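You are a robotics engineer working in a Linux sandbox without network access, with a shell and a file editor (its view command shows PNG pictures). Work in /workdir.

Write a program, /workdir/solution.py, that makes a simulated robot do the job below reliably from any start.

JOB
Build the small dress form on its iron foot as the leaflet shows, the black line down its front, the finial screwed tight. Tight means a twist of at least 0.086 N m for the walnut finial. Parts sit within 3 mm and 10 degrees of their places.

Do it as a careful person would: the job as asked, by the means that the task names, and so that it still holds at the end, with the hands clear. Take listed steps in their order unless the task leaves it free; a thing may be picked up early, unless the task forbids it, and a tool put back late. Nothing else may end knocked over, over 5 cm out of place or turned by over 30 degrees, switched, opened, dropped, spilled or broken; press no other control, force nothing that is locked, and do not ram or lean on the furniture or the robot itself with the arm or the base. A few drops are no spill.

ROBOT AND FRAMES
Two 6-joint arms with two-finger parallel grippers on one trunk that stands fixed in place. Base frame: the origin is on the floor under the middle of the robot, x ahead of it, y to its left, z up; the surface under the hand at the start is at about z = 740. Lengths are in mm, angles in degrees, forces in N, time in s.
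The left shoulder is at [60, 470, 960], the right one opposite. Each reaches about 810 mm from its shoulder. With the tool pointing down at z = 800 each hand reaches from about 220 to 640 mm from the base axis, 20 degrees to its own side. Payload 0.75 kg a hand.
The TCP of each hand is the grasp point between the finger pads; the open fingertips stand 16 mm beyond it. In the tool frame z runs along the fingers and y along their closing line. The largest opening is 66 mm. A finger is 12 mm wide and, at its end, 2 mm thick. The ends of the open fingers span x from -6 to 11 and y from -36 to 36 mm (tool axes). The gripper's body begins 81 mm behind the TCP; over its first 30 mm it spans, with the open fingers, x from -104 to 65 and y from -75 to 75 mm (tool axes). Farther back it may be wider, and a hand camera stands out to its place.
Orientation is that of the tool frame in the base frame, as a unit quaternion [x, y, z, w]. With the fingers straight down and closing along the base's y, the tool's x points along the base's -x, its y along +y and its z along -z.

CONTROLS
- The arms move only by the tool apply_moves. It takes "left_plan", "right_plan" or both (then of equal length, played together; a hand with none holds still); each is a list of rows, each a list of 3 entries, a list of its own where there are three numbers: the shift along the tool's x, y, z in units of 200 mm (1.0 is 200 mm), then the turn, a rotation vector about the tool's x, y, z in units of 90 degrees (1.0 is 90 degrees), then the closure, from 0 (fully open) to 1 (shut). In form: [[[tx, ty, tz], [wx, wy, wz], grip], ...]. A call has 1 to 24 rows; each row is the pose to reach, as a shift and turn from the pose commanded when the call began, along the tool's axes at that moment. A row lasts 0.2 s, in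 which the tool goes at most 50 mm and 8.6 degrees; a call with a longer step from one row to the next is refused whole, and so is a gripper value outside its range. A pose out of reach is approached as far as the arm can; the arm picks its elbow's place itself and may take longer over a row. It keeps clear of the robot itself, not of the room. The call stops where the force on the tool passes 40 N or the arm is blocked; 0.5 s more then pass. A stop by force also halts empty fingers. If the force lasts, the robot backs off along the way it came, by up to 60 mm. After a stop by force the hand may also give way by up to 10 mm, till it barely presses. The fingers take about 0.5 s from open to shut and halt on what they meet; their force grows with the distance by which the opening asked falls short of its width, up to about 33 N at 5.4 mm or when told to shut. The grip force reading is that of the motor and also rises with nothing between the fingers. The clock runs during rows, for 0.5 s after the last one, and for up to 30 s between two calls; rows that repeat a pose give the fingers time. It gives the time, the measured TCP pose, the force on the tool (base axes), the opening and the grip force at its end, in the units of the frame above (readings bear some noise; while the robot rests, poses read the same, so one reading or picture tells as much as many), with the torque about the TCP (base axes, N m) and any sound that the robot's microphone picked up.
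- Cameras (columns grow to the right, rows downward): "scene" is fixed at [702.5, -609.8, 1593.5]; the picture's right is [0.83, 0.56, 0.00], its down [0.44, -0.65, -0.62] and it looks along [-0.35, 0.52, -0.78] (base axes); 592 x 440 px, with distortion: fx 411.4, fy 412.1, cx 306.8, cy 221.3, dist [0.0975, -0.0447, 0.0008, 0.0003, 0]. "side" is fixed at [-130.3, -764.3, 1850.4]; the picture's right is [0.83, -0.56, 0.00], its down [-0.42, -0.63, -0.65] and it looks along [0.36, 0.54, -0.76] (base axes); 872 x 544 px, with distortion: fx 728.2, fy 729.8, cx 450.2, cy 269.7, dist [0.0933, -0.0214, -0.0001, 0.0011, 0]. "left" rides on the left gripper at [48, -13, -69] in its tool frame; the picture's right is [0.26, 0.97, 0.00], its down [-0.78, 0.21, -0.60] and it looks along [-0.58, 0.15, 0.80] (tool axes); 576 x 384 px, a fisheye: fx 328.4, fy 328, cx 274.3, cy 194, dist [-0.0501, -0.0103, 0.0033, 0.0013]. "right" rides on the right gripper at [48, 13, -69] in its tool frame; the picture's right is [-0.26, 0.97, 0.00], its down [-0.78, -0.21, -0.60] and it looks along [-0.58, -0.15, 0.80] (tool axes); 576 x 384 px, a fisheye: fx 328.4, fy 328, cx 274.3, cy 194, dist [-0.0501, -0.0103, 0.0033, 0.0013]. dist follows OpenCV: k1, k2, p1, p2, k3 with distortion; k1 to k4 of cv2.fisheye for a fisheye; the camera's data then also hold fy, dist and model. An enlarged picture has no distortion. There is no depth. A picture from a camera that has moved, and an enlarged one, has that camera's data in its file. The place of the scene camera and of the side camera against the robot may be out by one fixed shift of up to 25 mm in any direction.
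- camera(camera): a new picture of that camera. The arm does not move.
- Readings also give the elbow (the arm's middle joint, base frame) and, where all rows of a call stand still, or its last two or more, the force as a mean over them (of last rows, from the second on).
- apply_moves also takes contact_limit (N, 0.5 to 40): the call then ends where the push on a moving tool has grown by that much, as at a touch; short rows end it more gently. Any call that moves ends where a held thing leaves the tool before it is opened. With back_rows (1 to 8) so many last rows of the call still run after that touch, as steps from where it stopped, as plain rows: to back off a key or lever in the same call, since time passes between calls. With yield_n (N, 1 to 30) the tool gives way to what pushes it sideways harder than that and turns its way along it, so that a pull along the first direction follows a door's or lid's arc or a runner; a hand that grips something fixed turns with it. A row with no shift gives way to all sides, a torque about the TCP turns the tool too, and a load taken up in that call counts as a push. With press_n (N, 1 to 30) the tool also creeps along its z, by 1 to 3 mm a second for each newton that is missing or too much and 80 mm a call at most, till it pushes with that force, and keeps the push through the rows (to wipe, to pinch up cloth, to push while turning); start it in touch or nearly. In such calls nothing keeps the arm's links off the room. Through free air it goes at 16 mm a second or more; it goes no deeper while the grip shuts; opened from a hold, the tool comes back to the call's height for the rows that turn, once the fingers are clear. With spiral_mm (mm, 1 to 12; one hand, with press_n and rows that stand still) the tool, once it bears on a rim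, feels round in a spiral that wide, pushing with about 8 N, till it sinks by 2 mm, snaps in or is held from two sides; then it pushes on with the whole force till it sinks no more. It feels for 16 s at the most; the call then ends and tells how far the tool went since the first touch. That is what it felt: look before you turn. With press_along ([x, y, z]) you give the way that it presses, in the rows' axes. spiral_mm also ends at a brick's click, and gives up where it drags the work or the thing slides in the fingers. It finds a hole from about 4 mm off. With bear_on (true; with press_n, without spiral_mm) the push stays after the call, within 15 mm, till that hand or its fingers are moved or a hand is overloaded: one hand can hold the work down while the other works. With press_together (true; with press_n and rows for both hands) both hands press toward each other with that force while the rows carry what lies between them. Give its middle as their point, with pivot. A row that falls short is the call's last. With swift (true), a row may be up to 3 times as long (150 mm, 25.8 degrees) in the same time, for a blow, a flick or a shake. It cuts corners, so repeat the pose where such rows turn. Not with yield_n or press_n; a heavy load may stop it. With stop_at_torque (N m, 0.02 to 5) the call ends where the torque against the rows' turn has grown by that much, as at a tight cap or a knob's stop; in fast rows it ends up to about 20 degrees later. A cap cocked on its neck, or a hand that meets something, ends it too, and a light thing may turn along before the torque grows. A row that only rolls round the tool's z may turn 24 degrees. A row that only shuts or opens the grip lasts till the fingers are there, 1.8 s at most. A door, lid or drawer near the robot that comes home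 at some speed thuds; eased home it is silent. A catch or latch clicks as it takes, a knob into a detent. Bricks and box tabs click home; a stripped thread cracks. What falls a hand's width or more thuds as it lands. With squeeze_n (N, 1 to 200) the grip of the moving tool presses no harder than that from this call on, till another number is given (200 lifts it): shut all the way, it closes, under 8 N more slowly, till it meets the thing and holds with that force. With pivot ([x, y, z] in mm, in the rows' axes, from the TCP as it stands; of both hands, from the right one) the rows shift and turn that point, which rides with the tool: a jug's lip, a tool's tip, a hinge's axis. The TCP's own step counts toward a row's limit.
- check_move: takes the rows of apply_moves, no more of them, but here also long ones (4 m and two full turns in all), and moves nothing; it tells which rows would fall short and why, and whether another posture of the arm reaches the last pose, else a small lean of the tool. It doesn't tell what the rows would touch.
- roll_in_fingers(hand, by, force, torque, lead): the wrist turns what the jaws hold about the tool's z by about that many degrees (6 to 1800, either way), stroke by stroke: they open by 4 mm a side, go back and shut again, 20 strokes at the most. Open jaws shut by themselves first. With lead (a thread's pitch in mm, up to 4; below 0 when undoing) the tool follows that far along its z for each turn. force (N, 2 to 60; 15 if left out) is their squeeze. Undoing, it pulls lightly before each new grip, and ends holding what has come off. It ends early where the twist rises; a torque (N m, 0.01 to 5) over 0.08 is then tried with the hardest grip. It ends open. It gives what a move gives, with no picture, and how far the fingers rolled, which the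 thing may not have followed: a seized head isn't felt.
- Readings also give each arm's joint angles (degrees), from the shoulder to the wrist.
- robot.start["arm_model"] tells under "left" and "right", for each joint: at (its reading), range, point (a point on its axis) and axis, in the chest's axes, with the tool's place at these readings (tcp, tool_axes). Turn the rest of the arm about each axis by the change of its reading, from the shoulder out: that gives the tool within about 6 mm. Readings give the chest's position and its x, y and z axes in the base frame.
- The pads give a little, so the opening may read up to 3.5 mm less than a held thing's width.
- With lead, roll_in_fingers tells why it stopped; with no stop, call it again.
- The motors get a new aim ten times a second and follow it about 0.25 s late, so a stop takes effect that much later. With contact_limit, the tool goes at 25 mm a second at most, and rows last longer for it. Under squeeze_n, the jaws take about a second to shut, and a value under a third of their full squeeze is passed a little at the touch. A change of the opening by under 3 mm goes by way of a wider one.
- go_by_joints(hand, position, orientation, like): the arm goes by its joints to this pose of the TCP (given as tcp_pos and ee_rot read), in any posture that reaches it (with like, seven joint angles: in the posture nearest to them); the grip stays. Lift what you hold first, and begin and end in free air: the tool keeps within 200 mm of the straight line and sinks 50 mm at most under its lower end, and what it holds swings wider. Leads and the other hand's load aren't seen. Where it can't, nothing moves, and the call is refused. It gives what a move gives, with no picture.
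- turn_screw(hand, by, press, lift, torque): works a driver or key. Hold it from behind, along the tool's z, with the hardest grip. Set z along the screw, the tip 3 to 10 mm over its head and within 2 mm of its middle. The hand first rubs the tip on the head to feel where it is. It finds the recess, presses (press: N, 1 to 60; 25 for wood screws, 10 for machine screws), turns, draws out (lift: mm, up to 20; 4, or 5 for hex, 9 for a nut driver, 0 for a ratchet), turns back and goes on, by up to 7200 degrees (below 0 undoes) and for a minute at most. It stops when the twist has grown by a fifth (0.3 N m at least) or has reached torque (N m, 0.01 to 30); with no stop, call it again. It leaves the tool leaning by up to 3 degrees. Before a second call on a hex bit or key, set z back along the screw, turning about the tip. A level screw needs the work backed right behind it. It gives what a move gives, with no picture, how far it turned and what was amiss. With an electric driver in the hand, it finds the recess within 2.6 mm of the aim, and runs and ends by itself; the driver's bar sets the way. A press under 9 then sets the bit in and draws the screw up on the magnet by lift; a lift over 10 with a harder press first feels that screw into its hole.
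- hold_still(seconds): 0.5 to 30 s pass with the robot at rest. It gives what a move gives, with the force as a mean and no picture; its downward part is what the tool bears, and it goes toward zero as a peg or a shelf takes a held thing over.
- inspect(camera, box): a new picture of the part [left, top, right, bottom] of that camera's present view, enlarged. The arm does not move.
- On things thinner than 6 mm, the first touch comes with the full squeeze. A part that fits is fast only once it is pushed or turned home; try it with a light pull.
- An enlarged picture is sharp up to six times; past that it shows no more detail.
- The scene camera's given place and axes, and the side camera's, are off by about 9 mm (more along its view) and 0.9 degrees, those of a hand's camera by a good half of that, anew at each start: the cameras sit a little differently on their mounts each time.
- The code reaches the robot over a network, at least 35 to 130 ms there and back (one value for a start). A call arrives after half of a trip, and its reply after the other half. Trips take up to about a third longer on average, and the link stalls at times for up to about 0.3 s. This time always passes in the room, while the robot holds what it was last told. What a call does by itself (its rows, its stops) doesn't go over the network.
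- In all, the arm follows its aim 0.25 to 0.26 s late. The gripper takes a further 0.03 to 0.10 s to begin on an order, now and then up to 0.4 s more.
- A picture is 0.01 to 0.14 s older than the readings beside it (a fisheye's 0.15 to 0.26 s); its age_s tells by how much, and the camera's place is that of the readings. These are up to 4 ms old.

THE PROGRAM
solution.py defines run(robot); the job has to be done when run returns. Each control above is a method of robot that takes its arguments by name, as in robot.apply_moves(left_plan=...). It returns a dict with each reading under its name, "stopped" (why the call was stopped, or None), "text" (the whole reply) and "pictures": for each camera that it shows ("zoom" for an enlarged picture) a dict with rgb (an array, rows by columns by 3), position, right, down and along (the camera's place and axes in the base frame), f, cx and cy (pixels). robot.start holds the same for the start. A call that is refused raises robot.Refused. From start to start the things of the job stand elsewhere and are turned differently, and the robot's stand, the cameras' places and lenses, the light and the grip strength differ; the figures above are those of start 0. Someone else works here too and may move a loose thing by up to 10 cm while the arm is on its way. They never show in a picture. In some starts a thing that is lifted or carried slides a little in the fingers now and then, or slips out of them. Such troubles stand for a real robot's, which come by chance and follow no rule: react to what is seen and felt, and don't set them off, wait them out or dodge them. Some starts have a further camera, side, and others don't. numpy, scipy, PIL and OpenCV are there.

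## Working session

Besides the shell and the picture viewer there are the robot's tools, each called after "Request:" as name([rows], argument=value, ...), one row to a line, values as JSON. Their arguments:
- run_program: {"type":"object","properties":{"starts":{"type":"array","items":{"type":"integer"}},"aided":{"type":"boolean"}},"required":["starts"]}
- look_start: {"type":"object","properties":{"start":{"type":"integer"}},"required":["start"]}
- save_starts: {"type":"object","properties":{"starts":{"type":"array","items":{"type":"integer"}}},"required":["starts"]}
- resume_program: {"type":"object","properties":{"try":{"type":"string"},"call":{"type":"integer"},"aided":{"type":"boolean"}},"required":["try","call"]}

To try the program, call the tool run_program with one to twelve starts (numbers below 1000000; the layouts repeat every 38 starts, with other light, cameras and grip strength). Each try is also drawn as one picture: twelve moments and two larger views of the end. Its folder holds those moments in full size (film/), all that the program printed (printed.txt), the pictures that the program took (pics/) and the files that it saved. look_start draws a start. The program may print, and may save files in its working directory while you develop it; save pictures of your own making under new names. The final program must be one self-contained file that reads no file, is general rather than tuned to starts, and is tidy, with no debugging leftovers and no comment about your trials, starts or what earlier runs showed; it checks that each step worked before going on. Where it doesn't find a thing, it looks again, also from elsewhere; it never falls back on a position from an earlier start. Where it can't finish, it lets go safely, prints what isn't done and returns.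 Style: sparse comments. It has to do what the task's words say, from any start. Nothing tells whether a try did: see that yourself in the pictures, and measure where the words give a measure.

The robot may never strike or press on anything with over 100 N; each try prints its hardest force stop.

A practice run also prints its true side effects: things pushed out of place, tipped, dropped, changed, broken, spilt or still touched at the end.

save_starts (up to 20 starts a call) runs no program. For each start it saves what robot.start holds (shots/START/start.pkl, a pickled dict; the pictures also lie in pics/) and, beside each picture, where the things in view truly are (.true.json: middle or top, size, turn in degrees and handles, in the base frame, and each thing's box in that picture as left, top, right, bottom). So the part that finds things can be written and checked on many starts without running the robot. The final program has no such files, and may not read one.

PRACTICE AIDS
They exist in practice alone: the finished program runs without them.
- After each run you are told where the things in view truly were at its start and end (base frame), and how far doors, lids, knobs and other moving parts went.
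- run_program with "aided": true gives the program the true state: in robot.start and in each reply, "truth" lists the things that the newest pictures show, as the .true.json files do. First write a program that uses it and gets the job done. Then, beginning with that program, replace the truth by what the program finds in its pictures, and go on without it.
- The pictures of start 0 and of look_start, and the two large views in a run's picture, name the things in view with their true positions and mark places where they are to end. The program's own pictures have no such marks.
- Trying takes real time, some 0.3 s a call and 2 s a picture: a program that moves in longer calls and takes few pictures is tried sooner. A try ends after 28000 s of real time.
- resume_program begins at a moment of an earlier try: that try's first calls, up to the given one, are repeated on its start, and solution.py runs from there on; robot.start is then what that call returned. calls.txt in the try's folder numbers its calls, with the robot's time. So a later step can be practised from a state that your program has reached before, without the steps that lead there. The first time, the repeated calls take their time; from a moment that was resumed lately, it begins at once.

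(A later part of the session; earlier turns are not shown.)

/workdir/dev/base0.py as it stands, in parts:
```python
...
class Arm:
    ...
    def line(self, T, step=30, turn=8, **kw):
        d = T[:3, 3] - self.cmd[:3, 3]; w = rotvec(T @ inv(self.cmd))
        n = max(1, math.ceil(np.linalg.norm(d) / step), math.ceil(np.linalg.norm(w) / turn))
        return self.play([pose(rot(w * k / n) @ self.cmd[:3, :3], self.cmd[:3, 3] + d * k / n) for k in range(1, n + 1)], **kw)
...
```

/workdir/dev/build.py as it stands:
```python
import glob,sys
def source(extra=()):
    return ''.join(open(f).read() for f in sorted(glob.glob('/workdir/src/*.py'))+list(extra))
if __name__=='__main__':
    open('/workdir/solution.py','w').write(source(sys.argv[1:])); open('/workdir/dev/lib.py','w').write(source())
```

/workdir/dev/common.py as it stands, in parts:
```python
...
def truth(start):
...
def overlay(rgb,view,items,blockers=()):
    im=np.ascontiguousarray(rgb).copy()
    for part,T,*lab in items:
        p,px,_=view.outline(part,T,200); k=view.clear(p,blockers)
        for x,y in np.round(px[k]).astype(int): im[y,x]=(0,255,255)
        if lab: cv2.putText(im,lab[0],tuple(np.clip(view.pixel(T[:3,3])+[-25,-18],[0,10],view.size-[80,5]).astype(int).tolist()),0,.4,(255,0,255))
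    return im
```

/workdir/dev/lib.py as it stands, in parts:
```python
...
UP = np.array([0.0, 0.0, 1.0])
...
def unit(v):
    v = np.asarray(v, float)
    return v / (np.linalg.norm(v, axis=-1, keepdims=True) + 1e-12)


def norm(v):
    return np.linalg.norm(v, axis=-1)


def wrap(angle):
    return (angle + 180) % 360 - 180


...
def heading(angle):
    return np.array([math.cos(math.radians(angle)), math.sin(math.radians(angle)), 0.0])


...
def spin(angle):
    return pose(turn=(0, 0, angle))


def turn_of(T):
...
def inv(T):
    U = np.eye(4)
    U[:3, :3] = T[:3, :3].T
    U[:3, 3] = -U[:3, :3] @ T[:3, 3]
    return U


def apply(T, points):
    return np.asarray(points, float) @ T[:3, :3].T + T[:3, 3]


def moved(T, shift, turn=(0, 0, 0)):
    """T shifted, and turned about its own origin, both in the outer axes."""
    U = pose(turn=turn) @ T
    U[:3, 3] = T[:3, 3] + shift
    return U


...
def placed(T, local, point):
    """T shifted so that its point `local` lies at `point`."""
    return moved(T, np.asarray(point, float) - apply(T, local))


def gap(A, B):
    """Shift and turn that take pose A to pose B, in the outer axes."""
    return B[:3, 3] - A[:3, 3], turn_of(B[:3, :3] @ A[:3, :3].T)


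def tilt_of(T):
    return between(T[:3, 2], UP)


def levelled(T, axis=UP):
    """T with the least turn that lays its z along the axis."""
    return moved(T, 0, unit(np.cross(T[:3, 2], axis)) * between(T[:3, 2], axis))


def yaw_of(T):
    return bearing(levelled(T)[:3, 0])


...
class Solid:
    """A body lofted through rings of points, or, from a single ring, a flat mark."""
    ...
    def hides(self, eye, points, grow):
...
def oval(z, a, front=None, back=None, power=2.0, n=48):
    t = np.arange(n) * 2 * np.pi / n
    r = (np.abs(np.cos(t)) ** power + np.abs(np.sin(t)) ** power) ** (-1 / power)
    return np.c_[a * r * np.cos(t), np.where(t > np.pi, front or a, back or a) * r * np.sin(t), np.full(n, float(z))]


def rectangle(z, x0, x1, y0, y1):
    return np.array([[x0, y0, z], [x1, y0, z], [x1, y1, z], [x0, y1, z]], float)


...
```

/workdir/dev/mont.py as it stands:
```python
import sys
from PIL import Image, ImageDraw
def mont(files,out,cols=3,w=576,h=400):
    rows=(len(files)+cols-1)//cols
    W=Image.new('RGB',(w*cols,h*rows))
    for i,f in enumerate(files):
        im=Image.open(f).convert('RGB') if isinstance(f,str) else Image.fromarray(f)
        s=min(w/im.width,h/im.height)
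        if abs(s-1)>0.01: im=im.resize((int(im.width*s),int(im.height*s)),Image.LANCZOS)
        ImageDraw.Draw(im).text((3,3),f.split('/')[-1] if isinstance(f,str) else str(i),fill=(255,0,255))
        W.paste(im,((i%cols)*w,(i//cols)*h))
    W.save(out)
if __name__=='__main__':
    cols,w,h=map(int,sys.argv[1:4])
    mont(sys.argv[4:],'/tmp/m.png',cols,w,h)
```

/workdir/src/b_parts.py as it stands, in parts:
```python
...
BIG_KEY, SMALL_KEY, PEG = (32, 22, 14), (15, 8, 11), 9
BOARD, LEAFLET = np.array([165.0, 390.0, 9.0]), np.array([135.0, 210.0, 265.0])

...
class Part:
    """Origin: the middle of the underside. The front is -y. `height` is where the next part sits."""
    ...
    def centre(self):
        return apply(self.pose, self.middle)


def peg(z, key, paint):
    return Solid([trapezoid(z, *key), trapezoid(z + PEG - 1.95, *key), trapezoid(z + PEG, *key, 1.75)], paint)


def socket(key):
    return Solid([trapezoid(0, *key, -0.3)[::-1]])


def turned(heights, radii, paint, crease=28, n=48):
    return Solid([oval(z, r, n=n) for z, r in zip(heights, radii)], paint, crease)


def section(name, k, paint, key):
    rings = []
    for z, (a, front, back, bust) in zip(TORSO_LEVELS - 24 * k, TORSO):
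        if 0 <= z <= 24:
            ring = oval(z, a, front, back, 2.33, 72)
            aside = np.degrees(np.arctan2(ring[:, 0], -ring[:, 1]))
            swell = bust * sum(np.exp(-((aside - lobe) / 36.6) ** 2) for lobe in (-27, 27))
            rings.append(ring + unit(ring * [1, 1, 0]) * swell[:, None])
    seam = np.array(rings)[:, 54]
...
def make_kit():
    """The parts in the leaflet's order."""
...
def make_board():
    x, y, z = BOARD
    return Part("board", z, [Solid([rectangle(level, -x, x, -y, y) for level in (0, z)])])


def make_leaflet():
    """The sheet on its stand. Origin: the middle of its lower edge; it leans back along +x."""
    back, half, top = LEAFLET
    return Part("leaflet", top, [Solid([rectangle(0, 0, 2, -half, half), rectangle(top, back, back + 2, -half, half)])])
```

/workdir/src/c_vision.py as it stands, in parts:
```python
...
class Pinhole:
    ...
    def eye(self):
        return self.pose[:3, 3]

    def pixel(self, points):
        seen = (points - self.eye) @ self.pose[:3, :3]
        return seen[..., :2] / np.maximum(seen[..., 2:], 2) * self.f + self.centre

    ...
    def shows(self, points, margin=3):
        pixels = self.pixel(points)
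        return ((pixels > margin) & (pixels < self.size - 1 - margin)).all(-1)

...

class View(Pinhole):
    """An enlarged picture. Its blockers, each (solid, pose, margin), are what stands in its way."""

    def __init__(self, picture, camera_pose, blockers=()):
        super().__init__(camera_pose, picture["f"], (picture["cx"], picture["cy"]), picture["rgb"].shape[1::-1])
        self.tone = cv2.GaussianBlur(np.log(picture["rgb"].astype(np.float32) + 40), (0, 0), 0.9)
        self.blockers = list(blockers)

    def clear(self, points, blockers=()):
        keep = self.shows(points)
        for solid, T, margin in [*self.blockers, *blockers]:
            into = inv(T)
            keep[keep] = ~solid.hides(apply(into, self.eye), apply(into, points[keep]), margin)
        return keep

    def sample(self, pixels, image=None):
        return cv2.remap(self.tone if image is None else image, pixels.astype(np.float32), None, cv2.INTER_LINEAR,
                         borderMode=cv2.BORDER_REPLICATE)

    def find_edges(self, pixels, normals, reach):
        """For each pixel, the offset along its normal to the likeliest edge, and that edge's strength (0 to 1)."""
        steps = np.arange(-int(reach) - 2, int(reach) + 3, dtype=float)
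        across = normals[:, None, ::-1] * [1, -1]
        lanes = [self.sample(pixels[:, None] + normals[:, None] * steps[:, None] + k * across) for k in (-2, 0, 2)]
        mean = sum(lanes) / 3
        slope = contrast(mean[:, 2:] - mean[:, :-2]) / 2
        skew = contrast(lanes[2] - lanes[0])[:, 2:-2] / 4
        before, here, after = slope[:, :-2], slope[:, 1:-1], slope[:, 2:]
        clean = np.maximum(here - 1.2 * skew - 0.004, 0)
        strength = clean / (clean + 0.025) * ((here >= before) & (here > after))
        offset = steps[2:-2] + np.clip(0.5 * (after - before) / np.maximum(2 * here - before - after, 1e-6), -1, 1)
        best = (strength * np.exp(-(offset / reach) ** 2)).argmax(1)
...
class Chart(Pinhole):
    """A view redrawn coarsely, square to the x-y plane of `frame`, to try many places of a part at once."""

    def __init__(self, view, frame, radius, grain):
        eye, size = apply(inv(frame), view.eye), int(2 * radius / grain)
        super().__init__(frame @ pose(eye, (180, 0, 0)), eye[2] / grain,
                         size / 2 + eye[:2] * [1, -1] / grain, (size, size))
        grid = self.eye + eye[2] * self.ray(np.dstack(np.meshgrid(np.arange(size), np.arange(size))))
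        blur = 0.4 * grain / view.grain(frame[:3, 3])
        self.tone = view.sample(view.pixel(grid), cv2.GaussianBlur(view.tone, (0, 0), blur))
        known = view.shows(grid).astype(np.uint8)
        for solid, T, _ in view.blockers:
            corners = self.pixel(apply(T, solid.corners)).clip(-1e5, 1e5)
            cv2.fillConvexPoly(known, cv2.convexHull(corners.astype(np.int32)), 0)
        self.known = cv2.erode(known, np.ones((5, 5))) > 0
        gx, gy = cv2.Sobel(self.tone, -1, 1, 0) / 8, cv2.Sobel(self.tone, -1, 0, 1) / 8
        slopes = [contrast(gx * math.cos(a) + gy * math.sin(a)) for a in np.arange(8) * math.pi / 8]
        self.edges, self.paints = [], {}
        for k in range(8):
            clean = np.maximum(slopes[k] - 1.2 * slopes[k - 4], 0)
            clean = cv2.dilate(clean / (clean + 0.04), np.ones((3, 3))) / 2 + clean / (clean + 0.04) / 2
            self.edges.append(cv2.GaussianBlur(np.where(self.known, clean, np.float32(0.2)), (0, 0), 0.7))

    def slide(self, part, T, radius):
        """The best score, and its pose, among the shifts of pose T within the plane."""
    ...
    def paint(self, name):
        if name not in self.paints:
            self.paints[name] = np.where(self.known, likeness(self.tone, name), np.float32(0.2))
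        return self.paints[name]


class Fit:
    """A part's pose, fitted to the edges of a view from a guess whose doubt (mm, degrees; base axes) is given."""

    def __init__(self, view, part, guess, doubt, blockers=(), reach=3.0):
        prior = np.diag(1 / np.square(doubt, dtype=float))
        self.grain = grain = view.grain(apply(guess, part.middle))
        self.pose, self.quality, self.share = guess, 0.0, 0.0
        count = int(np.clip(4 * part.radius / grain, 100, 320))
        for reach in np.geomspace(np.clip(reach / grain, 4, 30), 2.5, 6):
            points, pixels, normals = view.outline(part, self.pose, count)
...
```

View /tmp/m.png

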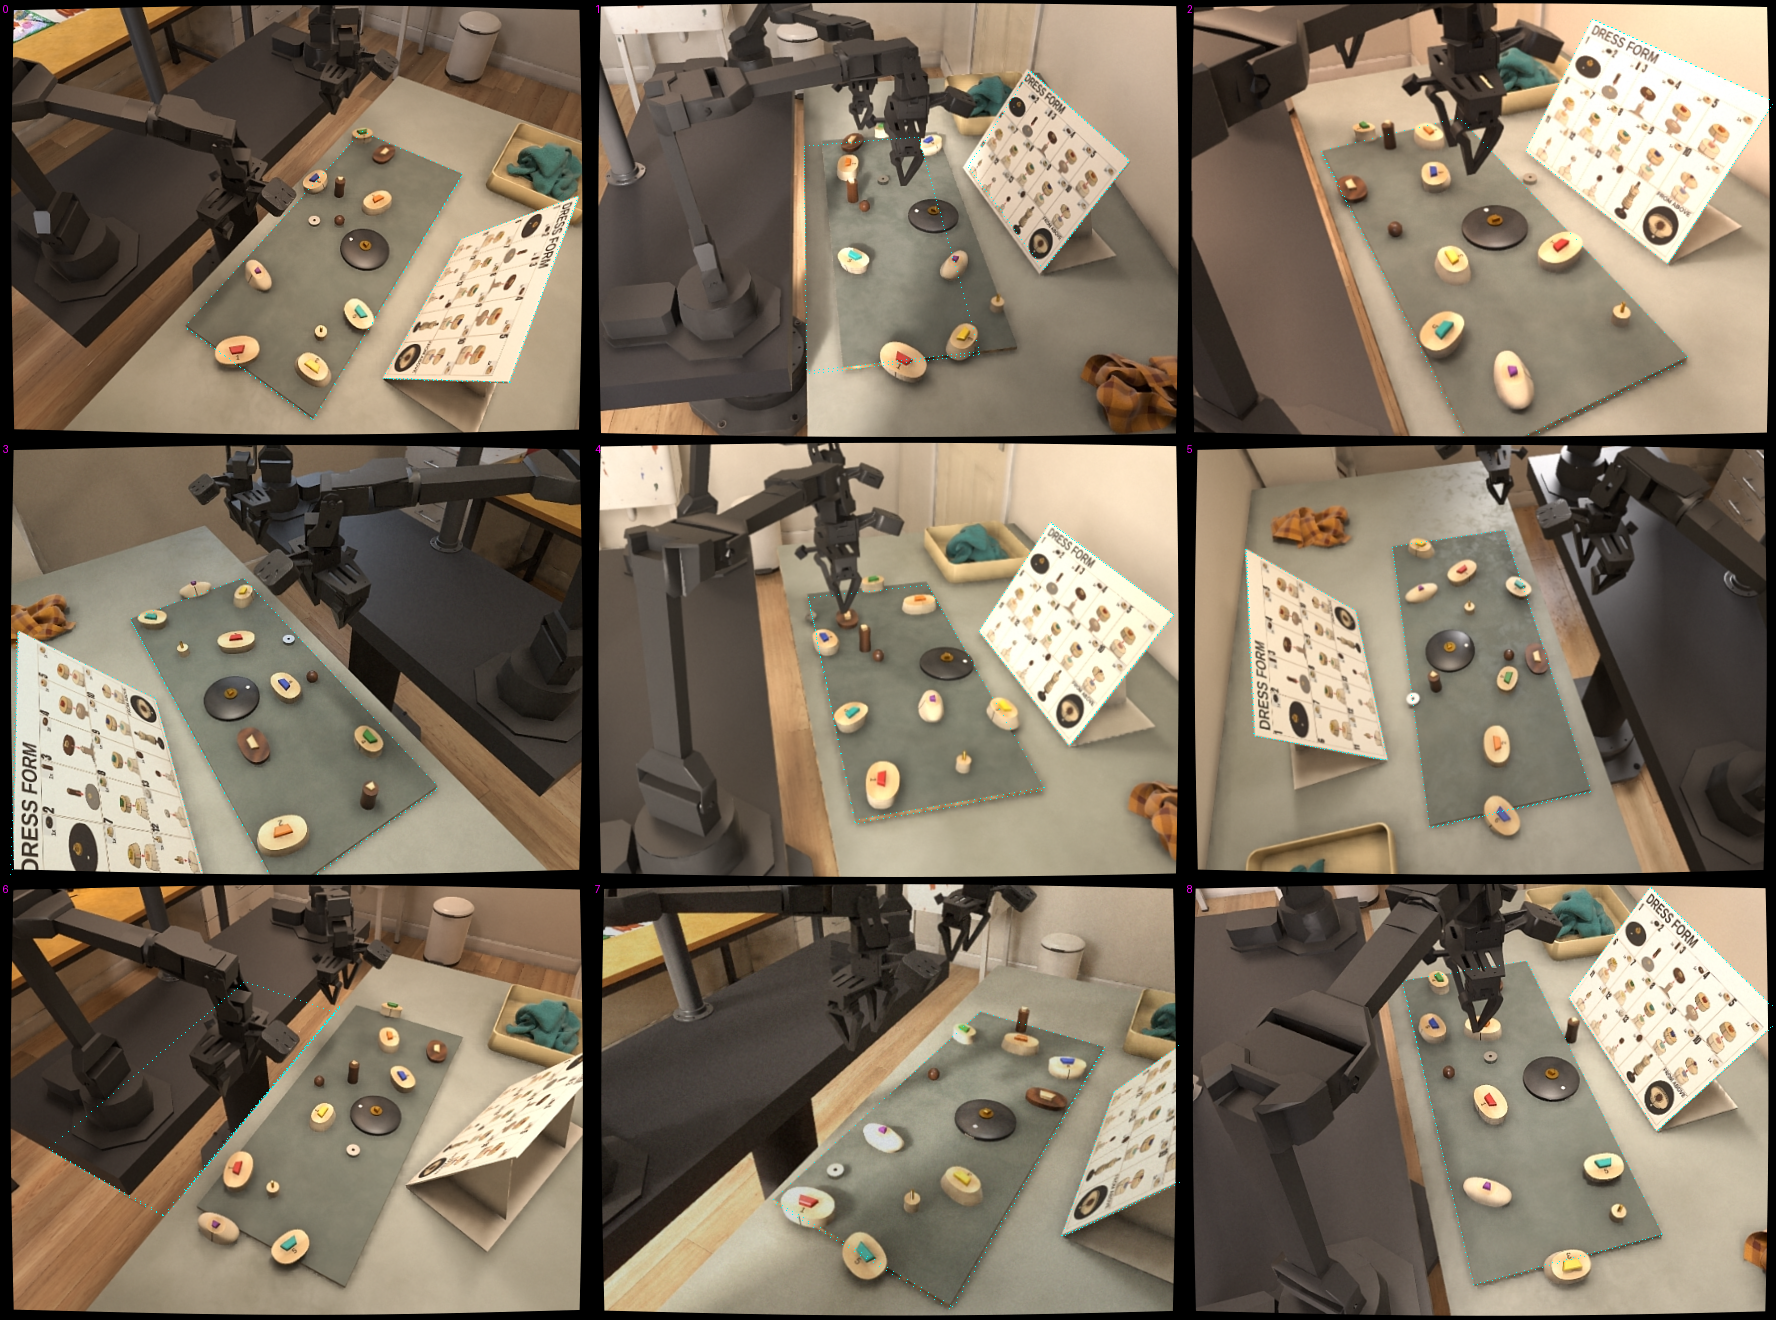

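```bash
cd /workdir; python3 - <<'E'
s=open('src/b_parts.py').read()
s=s.replace("np.array([135.0, 210.0, 265.0])","np.array([148.0, 210.0, 265.0])").replace("rectangle(0, 0, 2, -half, half)","rectangle(8, 0, 2, -half, half)")
s=s.replace('''    x, y, z = BOARD
    return Part("board", z, [Solid([rectangle(level, -x, x, -y, y) for level in (0, z)])])
''','''    """Origin: the middle of its top."""
    x, y, _ = BOARD
    return Part("board", 0, [Solid([rectangle(0, -x, x, -y, y)])])
''')
s=s.replace('''        return apply(self.pose, self.middle)
''','''        return apply(self.pose, self.middle)

    def attitudes(self, tumbled=False):
        """The ways it may rest, each with its middle over the origin."""
        if self.round:
            tips = [0] if self.name == "foot" or self.name == "ring" and not tumbled else [0, 92]
        else:
            tips = [0, 90, -90, 180, 155, -155] if tumbled else [0]
        poses = [spin(yaw) @ pose(turn=(tip, 0, 0)) for tip in tips
                 for yaw in (range(0, 360, 15) if tip or self.keyed else [0])]
        return [placed(T, self.middle, UP * -apply(T, self.corners - self.middle)[:, 2].min()) for T in poses]

    def distance(self, points):
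        """Roughly how far points, given in its own frame, lie outside it."""
        nearest = np.inf
        for solid in self.solids:
            if not solid.flat:
                half, p = np.ptp(solid.corners, axis=0) / 2, np.abs(points - solid.middle) + 1e-6
                k = norm(p[:, :2] / half[:2])
                aside = k * (k - 1) / norm(p[:, :2] / half[:2] ** 2) - 1
                nearest = np.minimum(nearest, np.maximum(aside, p[:, 2] - half[2]))
        return nearest
''')
open('src/b_parts.py','w').write(s)
s=open('src/c_vision.py').read()
a=s.index('class View('); b=s.index('    def sample(')
s=s[:a]+'''class View(Pinhole):
    """An enlarged picture. Blockers, each (solid, pose, margin), are what stands in its way."""

    def __init__(self, picture, camera):
        super().__init__(None, picture["f"], (picture["cx"], picture["cy"]), picture["rgb"].shape[1::-1])
        self.tone = cv2.GaussianBlur(np.log(picture["rgb"].astype(np.float32) + 40), (0, 0), 0.9)
        self.camera = camera
        self.motors, self.width = (camera.arm.motors, camera.arm.width) if camera.arm else (None, None)
        self.refresh()

    def refresh(self):
        arm = self.camera.arm
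        self.pose = self.camera.pose(self.motors)
        self.blockers = [(FINGER, T, 1.5) for T in finger_poses(arm.fk(self.motors + arm.offset), self.width)] \\
            if arm else []

    def clear(self, points, blockers=()):
        keep = self.shows(points)
        for solid, T, margin in [*self.blockers, *blockers]:
            into = inv(T)
            keep[keep] = ~solid.hides(apply(into, self.eye), apply(into, points[keep]), margin)
        return keep

'''+s[b:]
s=s.replace('''    def __init__(self, view, frame, radius, grain):
''','''    def __init__(self, view, frame, radius, grain, blockers=(), faint=0.04):
''').replace("for solid, T, _ in view.blockers:","for solid, T, _ in [*view.blockers, *blockers]:")
s=s.replace('''            clean = cv2.dilate(clean / (clean + 0.04), np.ones((3, 3))) / 2 + clean / (clean + 0.04) / 2
''','''            clean /= clean + faint
            clean = (cv2.dilate(clean, np.ones((3, 3))) + clean) / 2
''')
s=s.replace('''        return self.paints[name]
''','''        return self.paints[name]

    def hints(self, part, radius):
        """Where all the paints of a part show within that distance."""
        grain, found = self.eye[2] and self.step, self.known
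        for solid in part.solids[:2]:
            if solid.paint:
                k = max(2, int(0.5 * np.ptp(solid.corners, axis=0)[:2].min() / grain))
                solid_there = (cv2.blur(self.paint(solid.paint), (k, k)) > 0.5).astype(np.uint8)
                found = found & (cv2.dilate(solid_there, np.ones((int(2 * radius / grain),) * 2)) > 0)
        return found
''').replace("grain, found = self.eye[2] and self.step, self.known","grain, found = self.step, True")
s=s.replace('''        self.edges, self.paints = [], {}
''','''        self.step, self.edges, self.paints = grain, [], {}
''')
s+='''

class Camera:
    def __init__(self, robot, name, arm=None):
        self.robot, self.name, self.arm = robot, name, arm
        self.lens = lens = robot.start["pictures"][name]
        u, _, v = np.linalg.svd(np.c_[lens["right"], lens["down"], lens["along"]])
        self.mount = pose(lens["position"])
        self.mount[:3, :3] = u @ v
        if arm:
            self.mount = inv(arm.tool) @ self.mount
        self.error = np.zeros(6)

    def pose(self, motors):
        carrier = self.arm.fk(motors + self.arm.offset) if self.arm else np.eye(4)
        return carrier @ self.mount @ pose(self.error[:3], self.error[3:])

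    def take(self, centre, radius):
        """A view of a ball of space, or None where the camera does not see it."""
        lens, size = self.lens, self.lens["rgb"].shape[1::-1]
        centre = apply(inv(self.pose(self.arm and self.arm.motors)), centre)
        rim = apply(levelled(pose(centre), unit(centre)), oval(0, radius, n=16))
        angle = np.minimum(np.arctan2(norm(rim[:, :2]), rim[:, 2]), 0.75)
        out = angle if self.arm else np.tan(angle)
        out = out * (1 + lens["dist"][0] * out ** 2 + lens["dist"][1] * out ** 4)
        pixels = (unit(rim[:, :2]) * out[:, None] * lens["f"] + [lens["cx"], lens["cy"]]).clip(0, size)
        if centre[2] <= 0 or np.ptp(pixels, axis=0).min() < 20:
            return None
        box = np.r_[pixels.min(0), pixels.max(0)].round().astype(int).tolist()
        return View(self.robot.inspect(camera=self.name, box=box)["pictures"]["zoom"], self)
'''
open('src/c_vision.py','w').write(s)
E
cat > src/d_arm.py <<'E'


# ---------------------------------------------------------------- arms

CRANK, LINK, HAND, OPENING = 59.6, 300.0, 199.7, 66.0
LOWEST, HIGHEST = np.array([-165, -60, 14, -165, 13, -165]), np.array([165, 66, 160, 165, 121, 165])
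PLAY = np.array([0.25, 0.6, 0.3, 0.13, 0.1, 0.2])
PAD = np.array([2.5, 0.0, 9.0])
FINGER = Solid([rectangle(-75, -20, 20, 5, 26), rectangle(-45, -28, 30, 4, 28),
                rectangle(-22, -19, 20, 2.5, 22), rectangle(16, -2.5, 8, 0, 2)])


class Trouble(Exception):
    """A step did not work out."""


def finger_poses(tool, width):
    return [tool @ np.diag([1, side, 1, 1]) @ pose((0, width / 2, 0)) for side in (1, -1)]


def hinge(axis, angle, shift=(0, 0, 0)):
    c, s = math.cos(math.radians(angle)), math.sin(math.radians(angle))
    x, y, z = shift
    if axis == "y":
        return np.array([[c, 0, s, x], [0, 1, 0, y], [-s, 0, c, z], [0, 0, 0, 1]])
    return np.array([[c, -s, 0, x], [s, c, 0, y], [0, 0, 1, z], [0, 0, 0, 1]])


class Arm:
    """Works in true joint angles: what the motors read, plus offsets that the pictures give."""

    def __init__(self, robot, side):
        self.robot, self.side = robot, side
        self.shoulder = np.add(robot.start["chest position"], robot.start["arm_model"][side]["point"][1])
        self.offset, self.sag, self.trend = np.zeros(6), np.zeros(6), np.zeros(6)
        self.closure, self.load, self.grip = 0.0, None, None
        self.read(robot.start)
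        self.command = self.aim = self.motors
        self.camera = Camera(robot, side, self)

    def fk(self, q):
        return (hinge("z", q[0], self.shoulder) @ hinge("y", q[1]) @ hinge("y", q[2], (CRANK, 0, LINK))
                @ hinge("z", q[3], (0, 0, LINK)) @ hinge("y", q[4]) @ hinge("z", q[5], (0, 0, HAND)))

    def ik(self, T):
        x, y, z = T[:3, 3] - HAND * T[:3, 2] - self.shoulder
        upper, crank = math.hypot(CRANK, LINK), math.degrees(math.atan2(CRANK, LINK))
        d = min(max(math.hypot(x, y, z), 20), upper + LINK - 1e-6)
        swing, lean = math.degrees(math.atan2(y, x)), math.degrees(math.atan2(math.hypot(x, y), z))
        first = lean - math.degrees(math.acos((upper ** 2 + d * d - LINK ** 2) / (2 * upper * d))) - crank
        second = lean + math.degrees(math.acos((LINK ** 2 + d * d - upper ** 2) / (2 * LINK * d)))
        M = (hinge("z", swing) @ hinge("y", second)).T @ T
        wrist = math.atan2(M[1, 2], M[0, 2]), math.acos(max(-1, min(1, M[2, 2]))), math.atan2(M[2, 1], -M[2, 0])
        return np.array([swing, first, second - first, *map(math.degrees, wrist)])

    def solve(self, T, spare=0):
        q = self.ik(T)
        return q if ((q > LOWEST + spare) & (q < HIGHEST - spare)).all() else None

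    @property
    def joints(self):
        return self.motors + self.offset

    @property
    def tool(self):
        return self.fk(self.joints)

    @property
    def load_pose(self):
        return self.tool @ inv(self.grip)

    def read(self, reply):
        *axis, w = reply[self.side + "_ee_rot"]
        turn = unit(axis) * 2 * math.degrees(math.atan2(norm(axis), w))
        self.motors = self.ik(pose(reply[self.side + "_tcp_pos"], turn))
        self.width = reply[self.side + "_width"]
        return reply

    def reset(self, q):
        """Goes to a posture by the robot's own path, after which the commanded pose is known exactly."""
        T = self.fk(q - self.offset)
        turn = np.radians(turn_of(T))
        mirror = 1 if self.side == "right" else -1
        self.read(self.robot.go_by_joints(
            hand=self.side, position=T[:3, 3].tolist(),
            orientation=[*(unit(turn) * math.sin(norm(turn) / 2)).tolist(), math.cos(norm(turn) / 2)],
            like=np.insert((q - self.offset) * [mirror, 1, 1, mirror, 1, mirror], 2, 0).tolist()))
        self.command, self.aim = q - self.offset, q

    def send(self, commands, **options):
        start = inv(self.fk(self.command))
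        steps = [start @ self.fk(q) for q in commands]
        rows = [[(T[:3, 3] / 200).tolist(), (turn_of(T) / 90).tolist(), self.closure] for T in steps]
        reply = self.read(self.robot.apply_moves(**{self.side + "_plan": rows}, **options))
        self.command = commands[-1]
        if reply["stopped"] or norm(gap(self.fk(self.command), self.fk(self.motors))[0]) > 45:
            self.command, self.aim, self.astray = self.motors, self.joints, True
            raise Trouble(f"the {self.side} arm stopped: {reply['stopped'] or 'short of its aim'}")
        return reply

    def follow(self, path, rest=1):
        """Plays postures, one a row, leading each joint by its friction."""
        commands = []
        for q in path:
            self.trend = np.clip(self.trend + (q - self.aim) / 0.1, -1, 1)
            self.aim = q
            commands.append(q - self.offset + self.sag + PLAY * self.trend)
        self.send(commands + commands[-1:] * rest)

    def travel(self, stations):
        """Sweeps through postures in free air, gently at both ends."""
        stations = [self.aim, *stations]
        dense = np.concatenate([np.linspace(a, b, 25) for a, b in zip(stations, stations[1:])])
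        poses = [self.fk(q) for q in dense]
        steps = [max(norm(s) / 40, norm(t) / 7.2) + 1e-6 for s, t in map(gap, poses, poses[1:])]
        run = np.r_[0, np.cumsum(steps)]
        calls = math.ceil(run[-1] / 21)
        rows = np.arange(math.ceil(run[-1] / calls + 1))
        pace = np.minimum(np.minimum(rows, rows[::-1]) + 0.5, 1)
        for k in range(calls):
            at = (k + np.cumsum(pace) / pace.sum()) * run[-1] / calls
            self.follow(np.transpose([np.interp(at, run, column) for column in dense.T]), int(k == calls - 1))
        self.learn()

    def learn(self):
        self.sag = (self.sag + 0.6 * (self.aim - self.joints)).clip(-2, 2)
        self.aim = self.joints

    def glide(self, T, step=12.0, rest=1):
        """Moves the tool along a straight line."""
        start = self.fk(self.aim)
        shift, turn = gap(start, T)
        n = math.ceil(max(norm(shift) / step, norm(turn) / 6, 0.5))
        path = [self.ik(moved(start, shift * k / n, turn * k / n)) for k in range(1, n + 1)]
        for first in range(0, n, 22):
            self.follow(path[first:first + 22], rest)

    def open(self, width=OPENING):
        self.closure = max(0.0, 1 - width / OPENING)
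        self.send([self.command])

    def shut(self):
        self.open(0)
E
cat > src/e_bench.py <<'E'


# ---------------------------------------------------------------- what is where

FOUND, SURE = 0.52, 0.68


class Bench:
    """The known places of things, and the sightings from which the arms and their cameras are calibrated."""

    def __init__(self, arms):
        self.arms = arms
        self.kit, self.board, self.leaflet = make_kit(), make_board(), make_leaflet()
        self.table = 740.0
        self.trails, self.old_trails = {}, []

    def standing(self, *without):
        return [(part, part.pose) for part in self.kit if part.pose is not None and part not in without]

    def blockers(self, view, centre, radius, *without):
        """The known parts that may hide a ball of space."""
        ray = centre - view.eye
        return [(part.solids[0], T, 1.0) for part, T in self.standing(*without)
                if (part.centre - view.eye) @ ray > 0 and view.eye[2] > T[2, 3] + part.top
                and norm(np.cross(part.centre - view.eye, unit(ray))) < radius + part.radius]

    def on_board(self, points):
        """How far inside the board's edge points lie."""
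        return (BOARD[:2] - np.abs(apply(inv(self.board.pose), points)[..., :2])).min(-1)

    def rested(self, view, part, fit):
        """A fitted pose, moved along the line of sight until it rests on the board or on the table."""
        T = fit.pose
        centre = apply(T, part.middle)
        inside = self.on_board(centre) if self.board.pose is not None else 20
        if tilt_of(T) < (12 if inside > 8 else 4):
            T = placed(levelled(T), part.middle, centre)
            inside += 8
        level = self.table + BOARD[2] * (inside > 2)
        ray = unit(centre - view.eye)
        further = (level - apply(T, part.corners)[:, 2].min()) / ray[2]
        return moved(T, ray * further) if abs(further) < 4 * depth_doubt(view, part, fit) else T

    def note(self, view, part, fit):
        """Takes a fit as the place of a loose part."""
        T = self.rested(view, part, fit)
        if part.pose is None or norm(gap(part.pose, T)[0]) > 8:
            self.forget(part)
        part.pose = T
        self.log(view, part, fit)

    def log(self, view, part, fit):
        if view.camera.arm:
            seen = apply(inv(view.pose), apply(fit.pose, part.middle))
            self.trails.setdefault(part, []).append((view.camera, view.motors, seen, depth_doubt(view, part, fit)))

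    def forget(self, part):
        if part in self.trails:
            self.old_trails.append((self.trails.pop(part), self.known_height(part)))
        part.pose = None

    def known_height(self, part):
        flat = part.pose is not None and tilt_of(part.pose) < 1 and part.pose[2, 3] < self.table + 22
        if flat and (self.board.pose is None or self.on_board(part.centre) > 8):
            return BOARD[2] + part.middle[2]
        return None

    def calibrate(self):
        """Joint offsets, camera mounts and table height that make all sightings of each thing agree."""
        left, right = self.arms
        knobs = [(arm, values, i) for arm in self.arms for values in (arm.offset, arm.camera.error) for i in range(6)]
        prior = 1 / np.square([1, 0.7, 0.7, 2.5, 2, 5, 4, 4, 5, 0.6, 0.6, 0.6] * 2 + [3.0])
        trails = self.old_trails + [(trail, self.known_height(part)) for part, trail in self.trails.items()]
        for tolerance in (40, 15, 6, 3, 2.5):
            H = np.diag(prior)
            g = -prior * np.array([values[i] for _, values, i in knobs] + [self.table - 740])
            cache = {}
            for trail, height in trails:
                terms = []
                for camera, motors, seen, depth in trail:
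                    if id(motors) not in cache:
                        cache[id(motors)] = camera_rates(camera, motors, knobs)
                    C, rates = cache[id(motors)]
                    ray = C[:3, :3] @ unit(seen)
                    spread = np.eye(3) * (0.3 + 0.0015 * norm(seen)) ** 2 + np.outer(ray, ray) * depth ** 2
                    terms.append((apply(C, seen), (rates @ np.r_[seen, 1]).T, np.linalg.inv(spread)))
                if height:
                    rates = np.zeros((3, len(prior)))
                    rates[2, -1] = 1
                    terms.append((UP * (self.table + height), rates, np.diag([0, 0, 4.0])))
                places, rates, weights = map(np.array, zip(*terms))
                W = weights
                for _ in range(4):
                    miss = places - np.linalg.solve(W.sum(0), np.einsum("nij,nj->i", W, places))
                    off = np.einsum("ni,nij,nj->n", miss, weights, miss)
                    used, W = W, weights / (1 + off / tolerance ** 2)[:, None, None]
                rates = rates - np.linalg.solve(used.sum(0), (used @ rates).sum(0))
                H += np.einsum("nia,nib->ab", rates, used @ rates)
                g -= np.einsum("ni,nia->a", miss, used @ rates)
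            step = np.linalg.solve(H, g)
            for (_, values, i), change in zip(knobs, step):
                values[i] += change
            self.table += step[-1]

    def spot(self, view, part, guesses, radius, doubt=(6, 6, 6, 5, 5, 10), blockers=()):
        """The best fit of a part within a distance of guesses that share their middle, or None."""
        if view is None:
            return None
        centre = apply(guesses[0], part.middle)
        sight = unit(view.eye - centre)
        normal = UP if sight[2] > 0.5 else sight
        extent = radius + 1.1 * part.radius / (sight @ normal) + 4
        blockers = [*blockers, *self.blockers(view, centre, extent, part)]
        grain = max(1.4 * view.grain(centre), extent / 90, part.radius / 45)
        chart = Chart(view, levelled(pose(centre), normal), extent, grain)
        fit = best_fit(view, chart, part, [chart.slide(part, T, radius) for T in guesses], doubt, blockers)
        return fit if fit.quality > FOUND else None

    def scan(self, view, parts, tumbled=False):
        """Searches a whole view for loose parts; gives the best fit of each that shows."""
        level = self.table + BOARD[2]
        rays = view.ray(rectangle(0, 0, 1, 0, 1)[:, :2] * view.size)
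        seen = view.eye + rays * (level - view.eye[2]) / np.minimum(rays[:, 2:], -0.3)
        low, high = np.maximum(seen.min(0)[:2], [190, -850]), np.minimum(seen.max(0)[:2], [760, 850])
        if (high < low + 40).any():
            return {}
        cell = np.clip(0.11 * (view.eye[2] - level), 20, 60)
        cells = np.array([(x, y, level) for x in np.arange(low[0] + cell, high[0] + cell, 2 * cell)
                          for y in np.arange(low[1] + cell, high[1] + cell, 2 * cell)])
        centre, radius = np.r_[(low + high) / 2, level + 14], (high - low).max() / 2 + 2 * cell + 80
        blockers = self.blockers(view, centre, radius, *parts)
        chart = Chart(view, pose(centre), radius, max(1.0, radius / 300), blockers)
        columns, rows = chart.pixel(cells + UP * 14).astype(int).T
        found = {}
        for part in parts:
            attitudes = part.attitudes(tumbled)
            hinted = cells[chart.hints(part, cell + 0.4 * part.radius)[rows, columns]]
            sparse = attitudes[::1 + len(attitudes) // 20]
            scores = [max(chart.slide(part, moved(T, c), cell + 2)[0] for T in sparse) for c in hinted]
            fits = []
            for k in np.argsort(scores)[::-1][:4]:
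                if scores[k] > max(0.12, 0.65 * max(scores)):
                    slides = [chart.slide(part, moved(T, hinted[k]), cell + 2) for T in attitudes]
                    near = self.blockers(view, hinted[k], 2 * cell + part.radius, *parts)
                    fits.append(best_fit(view, chart, part, slides, (15, 15, 15, 5, 5, 10), near))
            fit = max(fits, key=lambda f: f.quality, default=None)
            if fit and fit.quality > FOUND and fit.share > 0.6:
                found[part] = fit
        return found

    def find_board(self, views):
        frame = pose((450, self.kit[0].centre[1], self.table + BOARD[2]))
        total, count = 0, 0
        for view in views:
            chart = Chart(view, frame, 640, 3.5, faint=0.02)
            total, count = total + np.array(chart.edges) * chart.known, count + chart.known
        chart.edges = (total + 0.05) / (count + 0.25)
        self.board.pose = max((chart.slide(self.board, frame @ spin(yaw), 160) for yaw in np.arange(-20, 20, 0.7)),
                              key=lambda slide: slide[0])[1]
        for doubt in (3, 0.2):
            for view in views:
                fit = Fit(view, self.board, self.board.pose, [doubt, doubt, 1e-3, 1e-4, 1e-4, doubt / 5], reach=5)
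                if fit.quality > 0.3:
                    self.board.pose = fit.pose

    def find_leaflet(self, cameras):
        """Trues the fixed cameras on the board. Unseen, the leaflet is taken to stand right at the board's edge."""
        board, leaflet, best = self.board, self.leaflet, FOUND
        leaflet.pose = board.pose @ pose((BOARD[0] + 30, 0, -BOARD[2]))
        for camera in cameras:
            view = camera.take(board.centre + UP * 60, 520)
            fit = self.spot(view, board, [board.pose], 40, (20, 20, 20, 1, 1, 1.5))
            if fit:
                camera.mount = board.pose @ inv(fit.pose) @ camera.mount
                view.refresh()
                guess = board.pose @ pose((BOARD[0] + 80, 0, -BOARD[2]))
                chart = Chart(view, pose(apply(guess, leaflet.middle)), 750, 5, faint=0.03)
                slides = [chart.slide(leaflet, guess @ pose((0, y, 0), (0, 0, yaw)), 45)
                          for y in (-135, -45, 45, 135) for yaw in range(-20, 21, 2)]
                for _, T in sorted(slides, key=lambda slide: -slide[0])[:5]:
                    fit = Fit(view, leaflet, T, (30, 30, 2, 0.3, 2, 3), reach=12)
                    if fit.quality > best:
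                        leaflet.pose, best = levelled(fit.pose), fit.quality


def depth_doubt(view, part, fit):
    return 0.4 + norm(fit.pose[:3, 3] - view.eye) * (0.1 + 0.3 * fit.grain) / part.radius


def camera_rates(camera, motors, knobs):
    """A hand camera's pose, and how it changes with each calibrated value."""
    C = camera.pose(motors)
    rates = np.zeros((len(knobs) + 1, 3, 4))
    for k, (arm, values, i) in enumerate(knobs):
        if arm is camera.arm:
            values[i] += 0.01
            rates[k] = (camera.pose(motors) - C)[:3] / 0.01
            values[i] -= 0.01
    return C, rates


def best_fit(view, chart, part, slides, doubt, blockers):
    """Fits the best few distinct slides, and, if none convinces, the best one leaning each way."""
    starts = []
    for _, T in sorted(slides, key=lambda slide: -slide[0]):
        if len(starts) < 3 and all(norm(gap(T, other)[1]) > 40 for other in starts):
            starts.append(T)
    reach = max(2.5, 2 * chart.step)
    fit = max((Fit(view, part, T, doubt, blockers, reach) for T in starts), key=lambda f: f.quality)
    if 0.2 < fit.quality < SURE and doubt[3] > 2:
        centre = apply(fit.pose, part.middle)
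        leans = [placed(moved(T, 0, heading(way) * lean), part.middle, centre)
                 for T in starts[:2] for way in range(0, 360, 45) for lean in (16, 36)]
        leans = sorted((chart.slide(part, T, 8) for T in leans), key=lambda slide: -slide[0])[:3]
        fit = max([fit] + [Fit(view, part, T, doubt, blockers, reach) for _, T in leans], key=lambda f: f.quality)
    return fit
E
cat > dev/t_scan.py <<'E'
import sys; sys.path.insert(0,'/workdir/dev')
from common import *
class R: pass
def views_of(st,tags=('swath',)):
    r=R(); r.start=pickle.load(open(f'/workdir/shots/{st}/start.pkl','rb'))
    arms=[Arm(r,'left'),Arm(r,'right')]; cams={a.side:a.camera for a in arms}; cams['scene']=Camera(r,'scene'); V=[]
    for s in pickle.load(open(f'/workdir/runs/006_start{st}/shots.pkl','rb')):
        if s['tag'] in tags:
            for a in arms: a.read(s['read'])
            v=View(s,cams[s['cam']]); v.rgb=s['rgb']; V.append(v)
    return arms,V
if __name__=='__main__':
  ims=[]
  for st in map(int,sys.argv[1:]):
    arms,V=views_of(st); b=Bench(arms); tr=truth(st); t0=time.time(); best={}; items={id(v):[] for v in V}
    for group in ([p for p in b.kit if p.radius>30],b.kit[10:11],b.kit[12:],b.kit[11:12]):
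        seen=[(v,p,f) for v in V for p,f in b.scan(v,group).items()]
        for v,p,f in seen:
            items[id(v)].append((p,inv(v.pose)@f.pose,'%s %.2f'%(p.name[:3],f.quality)))
            if p not in best or f.quality>best[p][1].quality: best[p]=(v,f,inv(v.pose)@f.pose)
        for p in group:
            if p in best: p.pose=b.rested(best[p][0],p,best[p][1])
        for v,p,f in seen:
            if norm(f.pose[:2,3]-p.pose[:2,3])<60: b.log(v,p,f)
        b.calibrate()
        for v in V: v.refresh()
        if b.board.pose is None: b.find_board(V)
        for p,(v,f,C) in best.items(): f.pose=v.pose@C; p.pose=b.rested(v,p,f)
    print(st,'t %.1f'%(time.time()-t0),'board',b.board.pose[:2,3]-tr['board']['centre'][:2],round(yaw_of(b.board.pose)-90-tr['board']['yaw'],1),'table %.1f'%b.table)
    for a in arms: print('   ',a.offset,a.camera.error)
    print('   ',' '.join('%s:%.2f,%.0f%s'%(p.name[:3],best[p][1].quality,norm(apply(p.pose,(p.corners.min(0)+p.corners.max(0))/2)[:2]-tr[p.name]['centre'][:2]),(',Y%.0f'%wrap(yaw_of(p.pose)-tr[p.name]['yaw']) if p.keyed and abs(wrap(yaw_of(p.pose)-tr[p.name]['yaw']))>4 else '')+(',T%.0f/%d'%(tilt_of(p.pose),tr[p.name]['tilt']) if tilt_of(p.pose)+tr[p.name]['tilt']>2 else '')) if p in best else p.name+':MISSING' for p in b.kit))
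    ims+=[overlay(v.rgb,v,[(p,v.pose@C,l) for p,C,l in items[id(v)]]+[(b.board,b.board.pose)]) for v in V]
    for v,im in zip(V,ims[-4:]):
        for s,T,_ in v.blockers: cv2.polylines(im,[cv2.convexHull(v.pixel(apply(T,s.corners)).astype(np.int32))],True,(0,255,0))
  mont(ims[:8],'/tmp/m.png',4,480,480)
E
python3 dev/t_scan.py 9 4 1 2 7 11 13 14 17
```

```text
9 t 16.4 board [6.31 6.13] -1.5 table 739.8
    [ 0.76 -0.6  -0.24 -2.05 -0.47  0.6 ] [-2.12 -0.3  -2.92  0.07  0.16  0.18]
    [-0.41 -0.05 -0.01  2.44 -0.29  3.34] [ 2.64  0.    0.96 -0.27  0.11  0.08]
    foo:0.89,5 col:0.74,5 pla:0.77,5 hem:0.76,8 hip:0.81,6 bel:0.84,5 wai:0.66,4 rib:0.71,5 bus:0.70,6 sho:0.80,7 nec:0.81,456,T18/93 rin:0.94,5 fin:0.99,6
4 t 14.4 board [ 4.53 -4.28] -0.8 table 740.8
    [-0.64 -0.04 -0.21  1.19  0.07  2.48] [ 1.49  0.15  0.38 -0.06  0.03  0.03]
    [ 0.47  0.23  0.08 -3.34 -0.81 -3.04] [-1.42 -0.32  2.28  0.01 -0.03 -0.05]
    foo:0.88,4 col:0.73,4 pla:0.75,5 hem:0.80,5 hip:0.85,5 bel:0.86,5 wai:0.64,3 rib:0.83,4 bus:0.79,4 sho:0.80,5 nec:0.85,5 rin:0.81,5,T37/39 fin:0.99,5
1 t 17.2 board [ 4.68 -4.73] -0.3 table 740.9
    [-0.27  0.21  0.07  0.41  0.01  1.74] [ 1.25 -0.05  1.1   0.03  0.15  0.12]
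    [ 0.27  0.03  0.05 -1.96 -0.27  0.61] [-1.19 -0.03  1.97  0.03 -0.07 -0.01]
    foo:0.87,6 col:0.77,7,Y4 pla:0.70,4 hem:MISSING hip:0.76,6 belly:MISSING wai:0.69,5,T13/14 rib:0.76,6 bus:0.87,3 sho:0.82,8 nec:0.90,8 rin:0.90,6 fin:0.98,7
2 t 16.7 board [ 7.23 -8.73] 0.8 table 742.0
    [-0.45 -0.09 -0.06  0.2  -0.99  0.07] [ 0.57  0.35  0.63 -0.16  0.13  0.09]
    [ 0.08  0.52  0.37 -0.89 -1.05  3.03] [-0.13 -0.56  5.22 -0.   -0.15 -0.06]
    foo:0.85,8 col:0.78,8 pla:0.81,8 hem:0.83,8 hip:0.79,8 bel:0.78,9 wai:0.66,8,T9/10 rib:0.75,8 bus:0.79,8 sho:0.78,9 nec:0.81,10 rin:0.89,8 fin:0.93,9
7 t 11.8 board [-3.95 -5.03] -0.1 table 739.1
    [ 1.    0.05  0.02 -4.2   1.79  2.68] [-0.85 -0.83 -3.25  0.1   0.28  0.27]
    [-0.09 -0.56  0.03 -0.58  0.47 -0.68] [ 1.63  0.82 -0.02 -0.05 -0.27 -0.25]
    foo:0.87,7 col:0.52,321,Y-48,T13/0 pla:0.81,8 hem:0.69,7 hip:0.78,8 bel:0.83,8 wai:0.67,9,T12/0 rib:0.74,7,T12/20 bus:0.75,8 sho:0.55,7 nec:0.85,8 rin:0.86,6 finial:MISSING
11 t 15.7 board [-1.35 -1.05] -0.9 table 738.8
    [-0.14 -0.43 -0.21  1.3   0.22  1.99] [ 1.02  0.58 -2.83 -0.1  -0.    0.01]
    [-0.08  0.2   0.04  0.16  1.26  2.63] [-0.99 -0.4  -0.03  0.09 -0.11 -0.01]
    foo:0.84,2 col:0.76,4 pla:0.83,2 hem:0.80,2 hip:0.85,4 belly:MISSING wai:0.69,2 rib:0.76,2 bus:0.82,3 sho:0.68,2 nec:0.85,1 rin:0.78,2 fin:0.98,2
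13 t 16.1 board [-1.02  0.35] 0.4 table 739.6
    [ 0.18  0.05  0.23  1.46  0.96 -1.15] [-0.39 -0.09  2.35  0.07  0.15  0.1 ]
    [-0.28 -0.33 -0.3  -0.6  -0.11 -1.06] [-0.1   0.04 -3.44  0.21  0.04  0.02]
    foo:0.87,2 col:0.78,4 pla:0.83,4,T12/14 hem:0.85,3 hip:0.84,3 bel:0.82,2 wai:0.81,3 rib:0.77,2 bus:0.80,4 sho:0.79,3 nec:0.86,446 rin:0.72,2,T12/0 fin:0.99,3
14 t 13.7 board [10.16  7.45] -1.2 table 740.5
    [ 0.65 -0.16  0.23 -0.54 -0.04 -0.63] [-2.95 -0.76  2.    0.18  0.14  0.16]
    [-0.16 -0.48 -0.31  1.32 -1.15  5.28] [ 2.42  0.26 -2.24 -0.08  0.33  0.28]
    foo:0.86,7 col:0.81,7 pla:0.81,7 hem:0.84,9,T12/11 hip:0.80,7 bel:0.79,9 wai:0.65,4 rib:0.76,9 bus:0.81,7 sho:0.71,7 nec:0.89,8 rin:0.85,8 fin:0.98,7
17 t 15.2 board [3.85 1.34] 0.8 table 740.6
    [ 0.62 -0.17 -0.02  0.89  1.96  2.96] [-0.38 -1.06 -1.13  0.37 -0.02  0.05]
    [ 0.5   0.07  0.16 -1.68 -0.45 -1.41] [0.7  0.97 2.67 0.01 0.12 0.05]
    foo:0.88,4 col:0.73,4 pla:0.75,5 hem:0.85,4 hip:0.61,3 bel:0.85,5 wai:0.68,6 rib:0.81,2 bus:0.78,6 sho:0.82,6 nec:0.85,4 rin:0.87,1 fin:0.94,1
```

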